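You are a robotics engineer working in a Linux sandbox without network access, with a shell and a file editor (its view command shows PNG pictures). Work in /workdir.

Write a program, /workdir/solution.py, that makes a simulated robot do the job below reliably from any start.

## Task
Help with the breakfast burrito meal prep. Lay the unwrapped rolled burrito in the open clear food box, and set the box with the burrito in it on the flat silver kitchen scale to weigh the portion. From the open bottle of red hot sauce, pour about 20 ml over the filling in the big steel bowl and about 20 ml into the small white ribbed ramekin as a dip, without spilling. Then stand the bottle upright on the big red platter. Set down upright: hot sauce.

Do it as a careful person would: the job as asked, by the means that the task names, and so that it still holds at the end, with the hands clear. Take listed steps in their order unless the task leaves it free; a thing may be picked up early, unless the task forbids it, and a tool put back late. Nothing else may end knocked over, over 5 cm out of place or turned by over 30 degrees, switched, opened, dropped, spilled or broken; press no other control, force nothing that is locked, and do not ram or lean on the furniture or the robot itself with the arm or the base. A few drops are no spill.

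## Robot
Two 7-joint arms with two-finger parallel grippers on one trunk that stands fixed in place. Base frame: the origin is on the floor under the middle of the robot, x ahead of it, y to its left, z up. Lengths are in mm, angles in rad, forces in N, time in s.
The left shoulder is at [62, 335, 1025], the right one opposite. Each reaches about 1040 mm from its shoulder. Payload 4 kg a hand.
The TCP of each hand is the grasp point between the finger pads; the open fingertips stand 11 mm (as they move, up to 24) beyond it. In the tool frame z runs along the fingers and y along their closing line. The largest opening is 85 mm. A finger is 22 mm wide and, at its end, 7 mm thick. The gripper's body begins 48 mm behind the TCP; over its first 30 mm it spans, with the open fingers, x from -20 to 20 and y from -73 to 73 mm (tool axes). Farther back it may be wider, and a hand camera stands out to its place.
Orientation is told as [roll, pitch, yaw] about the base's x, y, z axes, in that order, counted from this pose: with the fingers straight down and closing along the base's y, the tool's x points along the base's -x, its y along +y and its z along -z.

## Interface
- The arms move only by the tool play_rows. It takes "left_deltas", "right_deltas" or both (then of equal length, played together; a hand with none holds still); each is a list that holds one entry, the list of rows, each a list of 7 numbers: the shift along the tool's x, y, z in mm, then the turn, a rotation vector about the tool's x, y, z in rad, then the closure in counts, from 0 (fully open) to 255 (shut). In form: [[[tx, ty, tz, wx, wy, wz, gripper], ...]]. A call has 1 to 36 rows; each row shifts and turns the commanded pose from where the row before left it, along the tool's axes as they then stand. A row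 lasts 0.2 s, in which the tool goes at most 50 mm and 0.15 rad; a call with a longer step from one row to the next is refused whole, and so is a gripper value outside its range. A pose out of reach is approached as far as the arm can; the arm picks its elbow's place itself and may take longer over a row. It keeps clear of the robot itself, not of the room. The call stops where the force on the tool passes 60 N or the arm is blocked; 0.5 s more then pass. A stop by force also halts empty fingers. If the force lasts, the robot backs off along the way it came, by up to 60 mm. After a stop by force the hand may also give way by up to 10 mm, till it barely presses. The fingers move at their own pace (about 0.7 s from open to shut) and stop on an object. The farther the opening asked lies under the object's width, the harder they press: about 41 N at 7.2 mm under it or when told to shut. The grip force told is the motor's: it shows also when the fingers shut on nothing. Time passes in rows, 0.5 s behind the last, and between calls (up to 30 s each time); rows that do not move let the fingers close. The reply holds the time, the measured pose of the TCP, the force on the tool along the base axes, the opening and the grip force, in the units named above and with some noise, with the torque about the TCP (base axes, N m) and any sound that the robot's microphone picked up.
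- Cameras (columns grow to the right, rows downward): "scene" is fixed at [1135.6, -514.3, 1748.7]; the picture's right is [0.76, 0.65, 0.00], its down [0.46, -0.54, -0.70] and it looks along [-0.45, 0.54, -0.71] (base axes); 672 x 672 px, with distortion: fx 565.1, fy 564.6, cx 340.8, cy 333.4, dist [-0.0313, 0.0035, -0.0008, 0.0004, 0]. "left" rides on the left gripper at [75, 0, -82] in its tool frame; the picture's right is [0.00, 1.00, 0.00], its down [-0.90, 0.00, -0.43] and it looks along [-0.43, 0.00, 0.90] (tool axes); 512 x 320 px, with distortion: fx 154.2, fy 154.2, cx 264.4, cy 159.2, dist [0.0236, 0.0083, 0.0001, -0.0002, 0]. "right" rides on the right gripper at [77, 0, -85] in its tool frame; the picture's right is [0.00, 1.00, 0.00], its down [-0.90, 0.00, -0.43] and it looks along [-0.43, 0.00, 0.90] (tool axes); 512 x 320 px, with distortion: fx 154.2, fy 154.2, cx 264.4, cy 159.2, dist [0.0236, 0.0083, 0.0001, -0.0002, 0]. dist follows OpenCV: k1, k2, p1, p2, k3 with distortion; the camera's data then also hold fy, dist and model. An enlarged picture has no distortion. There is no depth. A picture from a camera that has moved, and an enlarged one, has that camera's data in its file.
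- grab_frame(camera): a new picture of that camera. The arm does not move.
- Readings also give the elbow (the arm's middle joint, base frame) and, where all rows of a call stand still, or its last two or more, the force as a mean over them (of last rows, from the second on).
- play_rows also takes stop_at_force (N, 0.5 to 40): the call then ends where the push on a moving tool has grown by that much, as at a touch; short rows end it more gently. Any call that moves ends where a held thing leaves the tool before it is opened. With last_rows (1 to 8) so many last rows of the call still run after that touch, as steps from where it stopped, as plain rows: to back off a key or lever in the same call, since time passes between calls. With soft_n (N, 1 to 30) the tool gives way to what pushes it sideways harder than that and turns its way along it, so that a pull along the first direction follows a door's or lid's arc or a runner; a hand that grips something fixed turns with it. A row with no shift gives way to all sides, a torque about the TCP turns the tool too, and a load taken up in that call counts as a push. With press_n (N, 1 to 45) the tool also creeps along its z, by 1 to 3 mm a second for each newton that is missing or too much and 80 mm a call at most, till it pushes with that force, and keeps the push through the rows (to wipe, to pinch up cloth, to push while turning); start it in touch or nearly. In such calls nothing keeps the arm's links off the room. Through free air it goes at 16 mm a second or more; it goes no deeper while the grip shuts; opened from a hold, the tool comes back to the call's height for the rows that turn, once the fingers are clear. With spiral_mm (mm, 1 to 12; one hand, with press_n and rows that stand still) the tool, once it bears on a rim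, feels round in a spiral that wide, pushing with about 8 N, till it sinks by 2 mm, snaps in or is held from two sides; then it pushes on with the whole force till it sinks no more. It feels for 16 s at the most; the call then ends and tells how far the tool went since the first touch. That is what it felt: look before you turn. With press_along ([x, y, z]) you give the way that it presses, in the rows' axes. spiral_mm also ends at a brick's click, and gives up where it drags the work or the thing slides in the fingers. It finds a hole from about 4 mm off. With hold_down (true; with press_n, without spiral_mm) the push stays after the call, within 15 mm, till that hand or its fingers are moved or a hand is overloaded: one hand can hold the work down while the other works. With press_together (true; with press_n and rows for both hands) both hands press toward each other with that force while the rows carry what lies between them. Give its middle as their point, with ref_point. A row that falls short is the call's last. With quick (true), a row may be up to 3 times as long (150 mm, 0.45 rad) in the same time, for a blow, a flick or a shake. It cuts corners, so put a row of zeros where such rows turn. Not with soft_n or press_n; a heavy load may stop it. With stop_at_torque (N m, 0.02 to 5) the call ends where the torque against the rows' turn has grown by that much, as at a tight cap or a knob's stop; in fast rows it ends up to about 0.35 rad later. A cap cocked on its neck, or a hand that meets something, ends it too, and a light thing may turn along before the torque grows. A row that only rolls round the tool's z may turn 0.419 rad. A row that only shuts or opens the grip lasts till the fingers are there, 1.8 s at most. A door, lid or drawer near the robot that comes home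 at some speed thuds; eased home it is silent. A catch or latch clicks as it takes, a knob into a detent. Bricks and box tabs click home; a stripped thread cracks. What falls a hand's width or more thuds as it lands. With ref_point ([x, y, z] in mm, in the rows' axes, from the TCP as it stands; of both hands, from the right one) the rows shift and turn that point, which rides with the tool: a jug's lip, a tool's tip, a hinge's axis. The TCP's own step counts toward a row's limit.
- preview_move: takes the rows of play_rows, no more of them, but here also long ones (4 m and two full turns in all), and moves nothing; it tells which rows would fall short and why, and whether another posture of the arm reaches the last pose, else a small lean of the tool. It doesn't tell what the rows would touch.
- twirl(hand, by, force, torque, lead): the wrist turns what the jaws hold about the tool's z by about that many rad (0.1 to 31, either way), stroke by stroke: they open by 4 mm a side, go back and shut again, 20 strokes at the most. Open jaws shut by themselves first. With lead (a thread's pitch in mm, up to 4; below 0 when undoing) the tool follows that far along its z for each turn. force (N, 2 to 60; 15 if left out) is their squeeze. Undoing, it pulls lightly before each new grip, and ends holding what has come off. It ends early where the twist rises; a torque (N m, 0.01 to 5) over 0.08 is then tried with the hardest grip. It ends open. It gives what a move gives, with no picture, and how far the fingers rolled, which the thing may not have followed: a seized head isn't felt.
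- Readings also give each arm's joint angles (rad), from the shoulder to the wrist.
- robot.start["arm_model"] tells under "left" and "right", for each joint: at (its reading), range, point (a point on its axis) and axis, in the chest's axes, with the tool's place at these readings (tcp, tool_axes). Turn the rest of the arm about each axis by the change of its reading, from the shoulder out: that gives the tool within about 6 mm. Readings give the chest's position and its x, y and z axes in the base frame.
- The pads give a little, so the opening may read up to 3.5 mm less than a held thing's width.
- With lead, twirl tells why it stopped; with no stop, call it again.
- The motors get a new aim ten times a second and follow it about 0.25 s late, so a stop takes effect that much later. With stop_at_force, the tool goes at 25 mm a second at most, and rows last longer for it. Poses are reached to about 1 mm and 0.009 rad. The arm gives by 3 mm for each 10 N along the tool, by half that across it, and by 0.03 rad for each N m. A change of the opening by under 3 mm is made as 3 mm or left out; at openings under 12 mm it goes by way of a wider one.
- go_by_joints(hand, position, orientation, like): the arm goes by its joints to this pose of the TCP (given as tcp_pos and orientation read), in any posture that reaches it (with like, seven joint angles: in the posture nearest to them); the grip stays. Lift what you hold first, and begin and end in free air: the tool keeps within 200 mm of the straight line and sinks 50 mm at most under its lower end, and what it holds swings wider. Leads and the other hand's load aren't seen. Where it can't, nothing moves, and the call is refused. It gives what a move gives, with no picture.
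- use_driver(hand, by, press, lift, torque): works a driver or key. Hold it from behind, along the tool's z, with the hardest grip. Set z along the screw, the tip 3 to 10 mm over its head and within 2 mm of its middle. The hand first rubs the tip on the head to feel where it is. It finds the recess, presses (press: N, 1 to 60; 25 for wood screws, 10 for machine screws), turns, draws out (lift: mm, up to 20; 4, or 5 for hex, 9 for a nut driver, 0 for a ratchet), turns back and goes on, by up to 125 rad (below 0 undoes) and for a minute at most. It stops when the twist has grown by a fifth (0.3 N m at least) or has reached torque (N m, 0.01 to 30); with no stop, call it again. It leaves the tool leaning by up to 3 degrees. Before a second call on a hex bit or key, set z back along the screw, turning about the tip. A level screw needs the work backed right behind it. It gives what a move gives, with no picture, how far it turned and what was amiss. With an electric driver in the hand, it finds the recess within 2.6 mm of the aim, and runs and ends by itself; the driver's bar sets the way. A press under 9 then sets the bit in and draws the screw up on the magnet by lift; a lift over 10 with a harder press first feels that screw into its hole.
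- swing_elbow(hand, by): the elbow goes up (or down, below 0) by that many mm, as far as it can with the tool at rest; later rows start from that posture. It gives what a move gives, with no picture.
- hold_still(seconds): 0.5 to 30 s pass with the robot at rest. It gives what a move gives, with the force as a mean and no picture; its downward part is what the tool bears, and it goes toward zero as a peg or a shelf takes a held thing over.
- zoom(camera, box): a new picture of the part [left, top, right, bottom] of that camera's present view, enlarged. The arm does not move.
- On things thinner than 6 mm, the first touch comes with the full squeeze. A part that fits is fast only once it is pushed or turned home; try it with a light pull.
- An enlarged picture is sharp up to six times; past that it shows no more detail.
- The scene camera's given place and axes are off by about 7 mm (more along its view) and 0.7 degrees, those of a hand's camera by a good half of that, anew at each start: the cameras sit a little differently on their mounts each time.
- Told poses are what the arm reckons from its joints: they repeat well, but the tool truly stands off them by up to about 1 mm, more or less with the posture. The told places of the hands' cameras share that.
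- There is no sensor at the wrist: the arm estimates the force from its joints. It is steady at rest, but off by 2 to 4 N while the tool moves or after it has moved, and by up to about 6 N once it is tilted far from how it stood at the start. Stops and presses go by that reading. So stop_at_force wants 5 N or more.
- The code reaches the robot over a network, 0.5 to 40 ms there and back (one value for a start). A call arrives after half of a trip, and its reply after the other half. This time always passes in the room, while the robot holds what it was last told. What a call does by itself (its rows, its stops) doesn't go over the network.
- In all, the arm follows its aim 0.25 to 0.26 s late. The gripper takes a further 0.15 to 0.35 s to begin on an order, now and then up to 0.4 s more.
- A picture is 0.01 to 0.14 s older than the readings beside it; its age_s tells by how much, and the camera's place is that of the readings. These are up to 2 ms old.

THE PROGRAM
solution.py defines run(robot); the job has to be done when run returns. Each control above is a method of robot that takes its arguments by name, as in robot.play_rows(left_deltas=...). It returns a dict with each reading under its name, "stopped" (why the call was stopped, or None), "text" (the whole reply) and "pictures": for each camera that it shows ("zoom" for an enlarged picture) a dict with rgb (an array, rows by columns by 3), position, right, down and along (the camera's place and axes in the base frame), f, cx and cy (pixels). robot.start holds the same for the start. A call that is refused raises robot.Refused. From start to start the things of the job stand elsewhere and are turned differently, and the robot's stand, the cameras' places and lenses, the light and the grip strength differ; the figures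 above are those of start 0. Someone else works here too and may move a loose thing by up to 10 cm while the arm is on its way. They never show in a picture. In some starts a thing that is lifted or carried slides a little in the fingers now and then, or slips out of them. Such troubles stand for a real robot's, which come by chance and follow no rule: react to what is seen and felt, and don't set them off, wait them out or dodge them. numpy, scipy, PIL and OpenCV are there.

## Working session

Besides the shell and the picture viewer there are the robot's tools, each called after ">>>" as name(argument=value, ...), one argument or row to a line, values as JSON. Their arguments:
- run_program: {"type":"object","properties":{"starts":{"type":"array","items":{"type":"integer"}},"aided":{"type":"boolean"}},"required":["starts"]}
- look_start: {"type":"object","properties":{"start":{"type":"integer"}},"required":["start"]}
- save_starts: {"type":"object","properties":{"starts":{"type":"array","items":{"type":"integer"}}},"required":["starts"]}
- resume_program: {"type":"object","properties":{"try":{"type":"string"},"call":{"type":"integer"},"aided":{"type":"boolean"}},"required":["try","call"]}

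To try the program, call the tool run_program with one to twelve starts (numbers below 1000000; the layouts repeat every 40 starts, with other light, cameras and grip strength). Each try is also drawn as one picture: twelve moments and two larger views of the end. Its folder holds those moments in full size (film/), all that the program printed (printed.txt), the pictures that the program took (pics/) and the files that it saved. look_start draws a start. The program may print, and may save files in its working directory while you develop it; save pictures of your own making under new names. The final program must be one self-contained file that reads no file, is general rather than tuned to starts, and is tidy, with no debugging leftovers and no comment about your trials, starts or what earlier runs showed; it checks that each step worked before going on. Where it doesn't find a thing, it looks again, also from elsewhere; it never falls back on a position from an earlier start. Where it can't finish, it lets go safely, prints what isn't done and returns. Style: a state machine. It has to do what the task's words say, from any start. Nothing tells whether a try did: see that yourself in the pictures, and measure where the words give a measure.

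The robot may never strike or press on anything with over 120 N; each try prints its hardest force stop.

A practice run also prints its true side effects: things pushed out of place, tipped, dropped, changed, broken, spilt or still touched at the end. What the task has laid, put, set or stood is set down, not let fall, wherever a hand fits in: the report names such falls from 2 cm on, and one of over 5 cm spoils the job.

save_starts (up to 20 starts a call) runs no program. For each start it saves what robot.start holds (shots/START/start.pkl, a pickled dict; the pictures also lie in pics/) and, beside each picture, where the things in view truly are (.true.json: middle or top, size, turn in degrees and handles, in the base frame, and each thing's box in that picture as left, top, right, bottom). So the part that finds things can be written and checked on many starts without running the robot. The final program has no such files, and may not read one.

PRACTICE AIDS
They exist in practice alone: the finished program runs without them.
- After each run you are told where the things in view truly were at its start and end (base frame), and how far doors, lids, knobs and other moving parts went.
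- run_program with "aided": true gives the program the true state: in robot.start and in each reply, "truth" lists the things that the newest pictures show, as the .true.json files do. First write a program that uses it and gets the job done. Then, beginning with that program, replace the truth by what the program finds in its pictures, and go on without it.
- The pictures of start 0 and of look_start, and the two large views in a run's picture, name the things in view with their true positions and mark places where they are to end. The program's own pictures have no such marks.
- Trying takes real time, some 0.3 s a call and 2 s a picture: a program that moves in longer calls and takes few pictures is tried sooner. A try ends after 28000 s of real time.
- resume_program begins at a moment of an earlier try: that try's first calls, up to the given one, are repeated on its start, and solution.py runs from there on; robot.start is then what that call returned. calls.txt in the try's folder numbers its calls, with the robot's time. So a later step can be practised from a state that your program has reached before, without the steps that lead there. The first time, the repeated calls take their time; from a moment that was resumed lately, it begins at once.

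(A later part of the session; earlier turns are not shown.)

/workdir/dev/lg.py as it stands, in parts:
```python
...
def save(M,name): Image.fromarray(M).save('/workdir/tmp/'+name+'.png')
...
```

```bash
cd /workdir; cat src/b_vision.py
```

```text
# ---------------------------------------------------------------------- vision

NECK_GRAIN = 0.25       # mm per sample on the bottle's neck
LEAST_SEEN = 0.6        # a trait of which less is in sight counts for less


def redness(rgb):
    """About 0.7 on sauce and red plastic, near 0 on everything pale."""
    red, green, blue = np.moveaxis(rgb, -1, 0)
    return (red - green - np.abs(green - blue) / 2) / (red + 10)


def ramp(values, low, high):
    return np.clip((values - low) / (high - low), 0, 1)


def edge_map(rgb, grain, faint=0.004):
    """Edges as complex numbers: twice their direction, and a strength up to 1."""
    level = cv2.GaussianBlur(np.log(rgb + 20), (0, 0), 0.9 / grain)
    dx, dy = (cv2.Sobel(level, -1, *order) / (8 * grain) for order in ((1, 0), (0, 1)))
    xx, xy, yy = (cv2.GaussianBlur(part.mean(axis=2), (0, 0), 1.1) for part in (dx * dx, dx * dy, dy * dy))
    return (xx - yy + 2j * xy) / (xx + yy + faint ** 2)


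def bold_edge_map(rgb, grain):
    return edge_map(rgb, grain, faint=0.035)


def glint_map(rgb, grain):
    """Strong edges of any direction, as on the thread of a glass neck."""
    return ramp(np.abs(bold_edge_map(rgb, grain)), 0.1, 0.6)


def busy_map(rgb, grain):
    level = np.log(rgb.mean(axis=2) + 20)
    detail = np.abs(cv2.GaussianBlur(level, (0, 0), 1.5 / grain) - cv2.GaussianBlur(level, (0, 0), 6 / grain))
    return ramp(cv2.GaussianBlur(detail, (0, 0), 3 / grain), 0.015, 0.06)


def red_map(rgb, grain):
    return ramp(redness(rgb), 0.2, 0.4)


def warm_map(rgb, grain):
    red, green, blue = np.moveaxis(rgb, -1, 0)
    return ramp((green - blue) / (green + 10), 0.15, 0.35) * (red > green)


def pale_map(rgb, grain):
    colourless = ramp(rgb.min(axis=2) / (rgb.max(axis=2) + 5), 0.45, 0.65)
    return colourless * ramp(rgb.max(axis=2), 40, 70)


def display_map(rgb, grain):
    """Greener than what is round it."""
    red, green, blue = np.moveaxis(rgb, -1, 0)
    greenness = np.clip((green - (red + blue) / 2) / (green + 10), -0.05, 0.2)
    return ramp(greenness - cv2.blur(greenness, (int(80 / grain),) * 2), 0.015, 0.045)


def tortilla_map(rgb, grain):
    """Pale, and yellower than what is round it."""
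    yellowness = np.clip((rgb[..., 1] - rgb[..., 2]) / (rgb[..., 1] + 10), -0.1, 0.2)
    return pale_map(rgb, grain) * ramp(yellowness - cv2.blur(yellowness, (int(120 / grain),) * 2), 0.005, 0.03)


class Camera:
    """A camera's place and lens."""

    def __init__(self, picture, shift=None):
        self.lens = picture
        self.size = np.array(np.shape(picture["rgb"])[1::-1])
        self.position = np.array(picture["position"], float)
        self.axes = np.array([picture[key] for key in ("right", "down", "along")], float)
        if shift:
            before, after = shift
            self.position = after.at(before.local(self.position))
            self.axes = self.axes @ before.R @ after.R.T

    def project(self, points):
        """The pixels of the points; those out of view come to lie outside the picture."""
        x, y, depth = np.moveaxis((points - self.position) @ self.axes.T, -1, 0)
        x, y = (np.clip(value / np.maximum(depth, 1e-3), -8, 8) for value in (x, y))
        if self.lens.get("dist") is not None:
            k1, k2, p1, p2, k3 = self.lens["dist"]
            r2 = np.minimum(x * x + y * y, 4)
            gain = 1 + k1 * r2 + k2 * r2 ** 2 + k3 * r2 ** 3
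            x, y = (x * gain + 2 * p1 * x * y + p2 * (r2 + 2 * x * x),
                    y * gain + 2 * p2 * x * y + p1 * (r2 + 2 * y * y))
        f = self.lens["f"]
        return np.stack([self.lens["cx"] + f * x, self.lens["cy"] + self.lens.get("fy", f) * y], -1)

    def box_round(self, points):
        """The part of the picture that holds the points: left, top, right, bottom."""
        pixels = self.project(points)
        low = np.clip(pixels.min(axis=0), 0, self.size - 60)
        return [*low, *np.clip(pixels.max(axis=0), low + 60, self.size)]


class View(Camera):
    """A picture with its camera."""

    def __init__(self, picture):
        super().__init__(picture)
        self.rgb = np.asarray(picture["rgb"], np.float32)
        self.seen = np.ones(self.rgb.shape[:2], np.float32)

    def hide(self, points):
        """Mark what lies behind the hull of the points as out of sight."""
        cv2.fillConvexPoly(self.seen, cv2.convexHull(self.project(points).astype(np.int32)), 0)

    def hide_gripper(self, pose, opening):
        inner = opening / 2 - 2
        parts = [[(13, inner, 25), (13, inner + 13, 25), (17, inner, -22), (17, inner + 24, -18)],
                 [(21, inner, -20), (21, inner + 26, -18), (21, 76, -48), (21, 76, -85), (21, 8, -75)],
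                 [(22, 0, -50), (22, 45, -50), (40, 0, -85), (40, 45, -85)]]
        for part, side in product(parts, (1, -1)):
            self.hide(pose.at(np.vstack([np.array(part) * (face, side, 1) for face in (1, -1)])))

    def sample(self, points):
        """The colours at a grid of points, and whether each of them is in sight."""
        pixels = self.project(points).astype(np.float32)
        return (cv2.remap(self.rgb, pixels, None, cv2.INTER_LINEAR, borderMode=cv2.BORDER_REPLICATE),
                cv2.remap(self.seen, pixels, None, cv2.INTER_NEAREST))


class Grid(NamedTuple):
    """A level square of points, with x along the columns and y along the rows."""
    centre: np.ndarray
    cells: int          # from the centre to the edge
    grain: float

    def points(self):
        x, y = np.meshgrid(*[np.arange(-self.cells, self.cells + 1) * self.grain] * 2)
        return self.centre + np.stack([x, y, 0 * x], -1)


class Flat(NamedTuple):
    """A cue at points on one level of a thing. At weight 1 it must be there, at -1 it must not."""
    cue: object
    weight: float
    height: float
    points: np.ndarray
    normals: np.ndarray = None

    def moved(self, x, y):
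        return self._replace(points=self.points + (x, y, 0))

    def reach(self, grain):
        return int(np.linalg.norm(self.points, axis=1).max() / grain) + 2

    def stamps(self, yaw, grain):
        """Correlation kernels: one for the points, two more for an outline's direction."""
        cells, reach = (self.points @ about(UP, yaw).T)[:, :2] / grain, self.reach(grain)
        values = [np.ones(len(cells))]
        if self.normals is not None:
            doubled = 2 * (bearing(self.normals.T) + yaw)
            values += [np.cos(doubled), np.sin(doubled)]
        kernels = np.zeros((len(values), 2 * reach + 1, 2 * reach + 1), np.float32)
        corner = np.floor(cells).astype(int)
        for offset, (kernel, value) in product(product((0, 1), repeat=2), zip(kernels, values)):
            column, row = (corner + offset + reach).T
            np.add.at(kernel, (row, column), value * np.prod(1 - np.abs(cells - corner - offset), axis=1))
        return kernels / len(cells)

    def shares(self, view, grid, yaws):
        """How much of the cue shows, for the thing at each yaw and each cell of the grid."""
        border, split = self.reach(grid.grain), 3 if grid.grain > 2 else 1
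        size = 2 * (grid.cells + border) + 1
        plane = Grid(grid.centre + UP * self.height, size * split // 2, grid.grain / split)
        rgb, seen = view.sample(plane.points())
        cue = self.cue(rgb, plane.grain) * seen
        seen, *maps = (cv2.resize(part.astype(np.float32), (size, size), interpolation=cv2.INTER_AREA)
                       for part in ([seen, cue] if self.normals is None else [seen, cue.real, cue.imag]))
        for yaw in yaws:
            kernels = self.stamps(yaw, grid.grain)
            share = sum(cv2.filter2D(part, -1, kernel) for part, kernel in zip(maps, kernels[-len(maps):]))
            share /= np.maximum(LEAST_SEEN, cv2.filter2D(seen, -1, kernels[0]))
            yield share[border:-border, border:-border]


class Facing(NamedTuple):
    """A cue along a curve on a round thing, told as: toward the camera, to the side, up."""
    cue: object
    weight: float
    curve: np.ndarray

    def shares(self, view, grid, yaws):
        feet = grid.points()
        toward = (view.position - feet) * (1, 1, 0)
        toward /= np.linalg.norm(toward, axis=-1, keepdims=True) + 1e-9
        axes = np.stack([toward, np.cross(UP, toward), 0 * toward + UP], -2)
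        pixels = view.project(feet[:, :, None] + self.curve @ axes)
        column, row = np.moveaxis(np.clip(pixels + 1.5, 0, view.size + 1).astype(int), -1, 0)
        seen, values = (np.pad(part, 1)[row, column] for part in (view.seen, self.cue(view.rgb, 1.0)))
        if np.iscomplexobj(values):
            values = -(values * np.exp(-2j * bearing(np.gradient(pixels, axis=2).T).T)).real
        yield (values * seen).mean(axis=2) / np.maximum(LEAST_SEEN, seen.mean(axis=2))


def outline(weight, height, size, corner):
    return Flat(edge_map, weight, height, *oblong(size, corner, 1.0))


def circle(weight, height, radius):
    return outline(weight, height, (2 * radius, 2 * radius), radius)


def patch(cue, weight, height, size, corner, depth=np.inf):
    """An oblong, or the band of that depth inside its edge."""
    insets = np.arange(0, min(depth, min(size) / 2 - 1), 1.5)
    rings = [oblong(np.array(size) - 2 * inset, max(corner - inset, 0.1), 1.5)[0] for inset in insets]
    return Flat(cue, weight, height, np.vstack(rings))


def disc(cue, weight, height, outer, inner=0):
    return patch(cue, weight, height, (2 * outer, 2 * outer), outer, outer - inner)


def arcs(cue, weight, heights, radius, span):
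    """The near part of rings round an upright thing, to span degrees on either side."""
    angles = rad(np.linspace(-span, span, 9 if len(heights) == 1 else 5))
    return Facing(cue, weight, np.array([radius * heading(a) + UP * z for z in heights for a in angles]))


def flank(weight, low, high, aside):
    return Facing(bold_edge_map, weight, np.array([[0, aside, z] for z in np.linspace(low, high, 7)]))


class Model(NamedTuple):
    shape: list         # traits that fix where the thing is
    marks: list         # further traits that tell it from other things
    period: float       # the turn after which it looks the same; 0 if it is round
    enough: float       # the least score that counts as a find


MODELS = {
    "platter": Model([disc(red_map, 1.0, 20, 190), disc(red_map, -0.8, 24, 225, 200)], [], 0, 0.5),
    "bowl": Model([disc(warm_map, 1.0, FILLING - COUNTER, 100), circle(0.7, BOWL_RIM - COUNTER, BOWL_RADIUS - 3)],
                  [disc(busy_map, 1.0, FILLING - COUNTER, 100)], 0, 0.45),
    "scale": Model([outline(1.0, 17, SCALE_SIZE, 18), patch(pale_map, 0.7, 18, (200, 150), 10),
                    patch(display_map, 0.3, 18, (20, 54), 3).moved(-84, 0)],
                   [patch(display_map, 0.7, 18, (20, 54), 3).moved(-84, 0),
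                    patch(busy_map, -0.9, 18, (110, 130), 10)], 2 * np.pi, 0.42),
    "ramekin": Model([circle(1.0, RAMEKIN_HEIGHT - 2, RAMEKIN_RADIUS), circle(0.9, RAMEKIN_HEIGHT - 2, 38),
                      disc(pale_map, 1.0, RAMEKIN_HEIGHT, 44, 38)], [], 0, 0.5),
    "box": Model([outline(1.0, BOX_HEIGHT - 2, (159, 87), 22), outline(0.6, 2, BOX_FLOOR, 14)],
                 [patch(pale_map, 1.0, 30, (140, 70), 14), patch(busy_map, -0.9, 30, (140, 70), 14)], np.pi, 0.4),
    "burrito": Model([patch(tortilla_map, 1.0, 24, (96, 40), 14), patch(tortilla_map, -0.8, 20, (135, 80), 30, 10),
                      outline(0.7, 22, BURRITO_SIZE, 16)], [patch(red_map, 0.6, 20, (140, 85), 30, 12)], np.pi, 0.4),
    "bottle": Model([arcs(red_map, 0.9, (12, 28, 44), BOTTLE_RADIUS, 55),
                     arcs(bold_edge_map, 0.4, (2,), BOTTLE_RADIUS - 1, 60),
                     flank(0.6, 10, 85, BOTTLE_RADIUS), flank(0.6, 10, 85, -BOTTLE_RADIUS),
                     arcs(red_map, 0.6, (COLLAR_HEIGHT,), COLLAR_RADIUS, 75),
                     arcs(bold_edge_map, 0.5, (COLLAR_HEIGHT - 3,), COLLAR_RADIUS, 75),
                     arcs(glint_map, 0.9, (173, 177, 181), 11, 60),
                     arcs(bold_edge_map, 0.5, (BOTTLE_HEIGHT - 1,), 10, 160)], [], 0, 0.05),
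}


def scores(view, traits, grid, yaws):
    """How well the traits fit at each yaw and each cell of the grid."""
    total = np.ones((len(yaws), 2 * grid.cells + 1, 2 * grid.cells + 1), np.float32)
    for trait in traits:
        for layer, share in zip(total, trait.shares(view, grid, yaws)):
            layer *= 1 - max(trait.weight, 0) + trait.weight * np.clip(share, 0, 1)
    return total


def peak(total, grid, yaws):
    layer, row, column = np.unravel_index(total.argmax(), total.shape)
    return float(total.max()), Place(grid.points()[row, column], yaws[layer])


def candidates(view, name, grid, allowed, count=3):
    """The places on the grid that look most like the thing, as (score, place)."""
    model, points = MODELS[name], grid.points()
    yaws = np.arange(0, model.period, rad(6)) if model.period else [0.0]
    total = scores(view, model.shape + model.marks, grid, yaws) * allowed(points)
    found = []
    for _ in range(count):
        found.append(peak(total, grid, yaws))
        total *= np.linalg.norm(points - found[-1][1].p, axis=-1) > 90
    return found


def ranked(finds):
    """The distinct places among the candidates of several views, first those that more views agree on."""
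    def support(find):
        near = ([score for score, place in view if flat_distance(place.p, find[1].p) < 45] for view in finds)
        return find[0] + sum(max(group, default=0) for group in near)

    places = []
    for _, place in sorted(chain(*finds), key=support, reverse=True):
        if all(flat_distance(place.p, other.p) >= 45 for other in places):
            places.append(place)
    return places


def fit(view, name, guess, radius):
    """The best fit of the thing's shape near a guess, as (score, place); in doubt, the nearer one."""
    model, score, place = MODELS[name], 0.0, guess
    for reach, grain, turns in ((radius, 3.0, range(-90, 90, 5)), (6, 1.0, range(-4, 5))):
        grid, turns = Grid(place.p, int(reach / grain), grain), np.array(turns if model.period else [0])
        far = ramp(np.linalg.norm(grid.points() - place.p, axis=-1), 9, 24) + ramp(np.abs(turns), 8, 20)[:, None, None]
        yaws = place.yaw + rad(turns)
        score, place = peak(scores(view, model.shape, grid, yaws) * (1 - far / 7), grid, yaws)
    return score, place


def mount_error(view, pose):
    """How far a hand camera sits off its told place, in tool axes, by the pale sides of the open finger pads."""
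    top, inner, outer, root = 11.0, 43.6, 49.6, -26.0
    run = np.arange(root + 2, 0, 2)
    edges = ([(inner, z, 1, 0) for z in run] + [(outer, z, -1, 0) for z in run]
             + [(y, root, 0, 1) for y in np.linspace(inner + 1, outer - 1, 8)])
    pairs = [[pose.at((top, side * (y + step * dy), z + step * dz)) for y, z, dy, dz in edges for side in (1, -1)]
             for step in (0.7, -0.7)]
    best = np.zeros(3)
    for step, count in ((1.2, 14), (0.3, 4)):
        errors = best + step * np.array(list(product(range(-count, count + 1), repeat=3)))
        pale, dark = (view.sample(points - errors[:, None] @ pose.R.T)[0].sum(axis=2) + 10 for points in pairs)
        contrast = np.tanh(2 * np.log(pale / dark)).mean(axis=1)
        best = errors[contrast.argmax()]
    return best if contrast.max() > 0.5 else np.zeros(3)


def spoon_bearing(view, bowl):
    """The direction in which the dark handle of the spoon crosses the bowl's rim."""
    angles, radii = np.meshgrid(rad(np.arange(0, 360, 2)), np.arange(125, 185, 5), indexing="ij")
    grid = np.stack([radii * np.cos(angles), radii * np.sin(angles), spoon_height(radii) - 12 - bowl.p[2]], -1)
    rgb, seen = view.sample(bowl.p + grid)
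    darkness = ((1 - ramp(rgb.max(axis=2) / np.median(rgb.max(axis=2)), 0.4, 0.9)) * seen).mean(axis=1)
    return angles[np.argmax(sum(np.roll(darkness, k) for k in range(-2, 3))), 0]


def spoon_height(radius):
    return BOWL_RIM + (SPOON_TOP - BOWL_RIM) * (radius - 110) / (SPOON_REACH - 110)


class Neck:
    """The neck of the bottle in the hand, seen from the side."""

    def __init__(self, view, collar, axis):
        self.view, self.axis = view, axis
        self.across = np.cross(collar - view.position, axis)
        self.across /= -np.copysign(np.linalg.norm(self.across), self.across[2])     # downward
        facing = np.cross(self.across, axis)
        facing *= np.sign(facing @ (view.position - collar))
        angles, heights = rad(np.arange(-50, 51, 4))[:, None], np.arange(-45, 24, NECK_GRAIN)
        arc = COLLAR_RADIUS * (np.sin(angles) * self.across + np.cos(angles) * facing)
        profile = self.red(collar + heights[:, None, None] * axis + arc).mean(axis=1)
        lags = np.abs(np.arange(-9, 9.1, NECK_GRAIN))
        inside, outside = lags < 2.4, lags > 5
        band = np.convolve(profile, inside / inside.sum() - outside / outside.sum(), "same")
        best = np.argmax(band - np.abs(heights) / 150)
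        self.found, self.slide = band[best] > 0.3, heights[best]
        self.collar = collar + self.slide * axis

    def red(self, points, least=0.33):
        rgb, seen = self.view.sample(points)
        return ((redness(cv2.GaussianBlur(rgb, (0, 0), 1)) > least) * seen).astype(np.uint8)

    def collar_sides(self):
        """How far the collar seems to stand out to the left and the right: less when it has swung away."""
        heights, offsets = np.arange(-6, 6, NECK_GRAIN), np.arange(7, 24, NECK_GRAIN)
        spine = self.collar + heights[:, None, None] * self.axis
        reds = (self.red(spine + side * offsets[:, None] * self.view.axes[0], 0.23) for side in (-1, 1))
        return [offsets[red.sum(axis=0) * NECK_GRAIN <= 1.5].min(initial=offsets[-1]) for red in reds]

    def sauce_gap(self):
        """How far short of the collar the sauce along the lower side of the tipped bottle ends."""
        depths, offsets = np.arange(10, 60, NECK_GRAIN), np.arange(1.5, 25, NECK_GRAIN)
        glass = offsets < np.interp(depths, (30, 64), (11, BOTTLE_RADIUS))[:, None]
        least = np.interp(depths, (35, 41), (0.33, 0.23))[:, None]      # the shoulder's sheen makes the sauce paler
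        red = self.red(self.collar - depths[:, None, None] * self.axis + offsets[:, None] * self.across, least) * glass
        _, labels = cv2.connectedComponents(red)
        sauce = np.isin(labels, np.setdiff1d(labels[depths > 52], 0))
        return depths[sauce.sum(axis=1) * NECK_GRAIN > 0.7].min(initial=depths[-1])
```

```bash
cd /workdir; cat dev/ends.py; echo; cat dev/ev.py; echo; head -60 runs/037_start5009/calls.txt | cut -c1-220; cat src/a_base.py | sed -n 1,110p
```

```text
from lg import *
import glob,os
ims=[];lab=[]
for r in sorted(glob.glob('/workdir/runs/%s*'%sys.argv[1])):
    a=np.array(Image.open(sorted(glob.glob(r+'/film/*.png'))[int(sys.argv[2])]).convert('RGB')); ims.append(a); lab.append(os.path.basename(r))
save(mont(ims,4,400,lab),'m')

from nk import *
import common,glob,os,time
import cal
TN={'platter':'red platter','bowl':'steel mixing bowl','scale':'kitchen scale','ramekin':'ramekin','box':'food box','burrito':'rolled burrito','bottle':'hot sauce bottle'}
src=open('/workdir/dev/aid.py').read(); exec(src[src.index('def true_place'):src.index('def keep')])
def truth(d,n):
    global TRUTH
    TRUTH=d['truth']; return true_place('burrito' if n=='portion' else n)
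def runs(pat): return sorted(r for p in pat.split(',') for r in glob.glob('/workdir/runs/%s*'%p) if os.path.exists(r+'/log.pkl'))
def entries(pat):
    for r in runs(pat):
        s=int(r.split('start')[1]); L=pickle.load(open(r+'/log.pkl','rb')); sh={}
        if s<40 and r<'/workdir/runs/016':
            st,_=common.load(s); sh={h:cal.mount_error(View(st['pictures'][h]),pose_of({'read':st,'side':h}))[0] for h in SIDES}
        for d in L:
            d['start']=s; d['run']=os.path.basename(r)
            if d['tag']!='survey' and sh: d['position0']=d['position']; d['position']=np.array(d['position'])+pose_of(d).R@sh[d['side']]
            yield d
def view_of(d):
    v=View(d); v.hide_gripper(pose_of(d),d['read'][d['side']+'_width']); return v
if __name__=='__main__':
    E={}
    for d in entries(sys.argv[1]):
        if d['tag']!='sight' or d['name'] not in sys.argv[2].split(',') or d['load']: continue
        n=d['name']; t=truth(d,n); g=Place(at_height(t.p,d['guess'][0][2]),t.yaw); P=pose_of(d); o=[]
        for pos in ('position0','position'):
            sc,pl=fit(view_of({**d,'position':d[pos]}),n,g,25); e=pl.p-g.p; a=bearing(P.R[:,2]); o+=[*(e@about(UP,a))[:2]]
        if sc>.5: E.setdefault(n,[]).append(o+[sc])
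    for n,A in E.items(): A=np.array(A); print(n,len(A),'mean',A.mean(0),'sd',A.std(0),'max',np.abs(A).max(0))

1 0.1 s grab_frame
2 0.1 s grab_frame
3 1.5 s grab_frame
4 4.4 s preview_move
5 12.9 s go_by_joints
6 12.9 s preview_move
7 20.6 s go_by_joints
8 20.6 s zoom
9 20.6 s preview_move
10 24.8 s play_rows
11 24.8 s preview_move
12 28.1 s play_rows
13 28.1 s zoom
14 58.1 s preview_move
15 61.2 s play_rows
16 61.2 s zoom
17 62.1 s preview_move
18 63.8 s play_rows
19 63.8 s zoom
20 64.3 s preview_move
21 69.0 s play_rows
22 78.6 s go_by_joints
23 79.9 s play_rows
24 79.9 s zoom
25 80.7 s preview_move
26 83.2 s play_rows
27 83.2 s zoom
28 85.5 s play_rows
29 98.5 s go_by_joints
30 99.8 s play_rows
31 99.8 s zoom
32 100.9 s grab_frame
33 103.6 s preview_move
34 110.9 s play_rows
35 110.9 s zoom
36 110.9 s preview_move
37 115.0 s play_rows
38 115.0 s preview_move
39 118.3 s play_rows
40 118.3 s zoom
41 132.0 s preview_move
42 135.3 s play_rows
43 140.8 s go_by_joints
44 143.4 s play_rows
45 143.4 s zoom
46 145.4 s play_rows
47 149.3 s go_by_joints
48 149.3 s preview_move
49 153.3 s play_rows
50 153.3 s zoom
51 154.3 s preview_move
52 158.6 s play_rows
53 158.6 s zoom
54 159.5 s grab_frame
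55 162.0 s preview_move
56 166.6 s play_rows
57 166.6 s preview_move
58 171.7 s play_rows
59 171.7 s zoom
60 171.7 s preview_move
"""Burrito meal prep: box the burrito, weigh it, pour two portions of hot sauce.

Lengths are in mm and in the base frame. Angles are in rad, except the bottle's
tilt while pouring, which is in degrees.
"""
from collections import Counter
from contextlib import suppress
from enum import Enum, auto
from itertools import chain, product
from operator import itemgetter
from typing import NamedTuple

import cv2
import numpy as np
from scipy.spatial.transform import Rotation

# ------------------------------------------------------------------ the things

COUNTER = 910.0
PLATTER_FLOOR, PLATTER_RIM = 914.0, 934.0
PLATTER_FLAT = 135.0                    # radius of its level middle
SCALE_SIZE, PAN = (220.0, 170.0), 928.0
PAN_OFFSET = 18.0                       # from the scale's middle, away from its display
BOX_RIM, BOX_FLOOR, BOX_HEIGHT = (162.0, 90.0), (130.0, 58.0), 61.0
BOX_DRAFT = np.radians(7)
BURRITO_SIZE, BURRITO_HEIGHT = (105.0, 47.0), 39.0
BOWL_RADIUS, BOWL_RIM, FILLING = 157.0, 1015.0, 985.0
SPOON_REACH, SPOON_TOP = 215.0, 1045.0  # how far its handle stands out of the bowl
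RAMEKIN_RADIUS, RAMEKIN_HEIGHT = 45.0, 46.0
BOTTLE_RADIUS, BOTTLE_HEIGHT = 23.0, 183.0
COLLAR_HEIGHT, COLLAR_RADIUS = 166.0, 13.1
NAMES = ("platter", "bowl", "scale", "ramekin", "burrito", "bottle", "box")

# The bottle's content in ml: what it keeps back at a tilt, and what it holds
# when the sauce creeps to within TONGUE_GAP of the collar at a tilt.
KEPT_TILT = (80.0, 86.0, 89.0, 91.0, 93.0, 95.0, 97.0, 99.2, 104.0, 112.0)
KEPT_ML = (140.0, 97.0, 72.0, 54.4, 39.0, 26.5, 17.3, 11.3, 4.0, 0.0)
TONGUE_TILT = (76.0, 84.0, 87.0, 89.0, 92.0, 95.0, 102.0)
TONGUE_ML = (140.0, 96.0, 74.2, 61.0, 43.2, 28.7, 7.0)
TONGUE_GAP = 21.0
PORTION = 20.0

# ------------------------------------------------------------------- the robot

SIDES = {"left": 1, "right": -1}
UPPER_ARM, FOREARM, WRIST_TO_TCP = 420.8, 314.4, 309.5
FULL_OPENING = 85.0
FINGERS_DOWN = np.diag([-1.0, 1.0, -1.0])
CAMERA_MOUNT = np.array([76.0, 0.0, -83.0])
# Balls (x, y, z, radius) in tool axes that fill the hand behind its fingers.
HAND_BALLS = np.array([
    [0, 53, -60, 20], [0, -53, -60, 20], [0, 0, -95, 38], [0, 0, -160, 46], [0, 0, -235, 46],
    [0, 0, -310, 50], [-38, 0, -105, 27], [80, 0, -100, 24], [55, 0, -150, 30]], float)

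UP = np.array([0.0, 0.0, 1.0])
rad = np.radians


class Trouble(Exception):
    """A step did not go as it should."""


class FellShort(Trouble):
    """An arm did not get as far as it was told to."""


class Refusal(Trouble):
    """The robot refused a call or broke it off."""


def tongue_tilt(content):
    return np.interp(content, TONGUE_ML[::-1], TONGUE_TILT[::-1])


def keeping_tilt(content):
    return np.interp(content, KEPT_ML[::-1], KEPT_TILT[::-1])


# -------------------------------------------------------------------- geometry

def heading(angle):
    return np.array([np.cos(angle), np.sin(angle), 0.0])


def bearing(vector):
    return np.arctan2(vector[1], vector[0])


def flat_distance(a, b):
    return np.hypot(a[0] - b[0], a[1] - b[1])


def at_height(point, z):
    return np.array([point[0], point[1], z])


def wrap(angle, period=2 * np.pi):
    return (angle + period / 2) % period - period / 2


def about(axis, angle):
    return cv2.Rodrigues(np.asarray(axis, float) * angle)[0]


def turn_between(a, b):
    """The rotation vector, in the axes a, that leads to the axes b."""
    return Rotation.from_matrix(a.T @ b).as_rotvec()


def count_alike(axes, others, angle):
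```

```bash
cd /workdir; python - <<'E'
from PIL import Image, ImageDraw
import glob
fs=sorted(glob.glob('runs/037_start5009/pics/*_zoom.png'))[:16]
W=400
m=Image.new('RGB',(W*4,W*4))
for i,f in enumerate(fs):
    im=Image.open(f).convert('RGB'); im.thumbnail((W,W)); d=ImageDraw.Draw(im); d.text((3,3),f.split('/')[-1],fill='yellow')
    m.paste(im,((i%4)*W,(i//4)*W))
import os; os.makedirs('tmp',exist_ok=True)
m.save('tmp/z.png')
E
ls tmp | head -30
```

```text
cw.pkl
ed1.py
ed2.py
ed3.py
ed4.py
lat.npy
m.png
m1.png
m2.png
series.pkl
src_020
z.png
```

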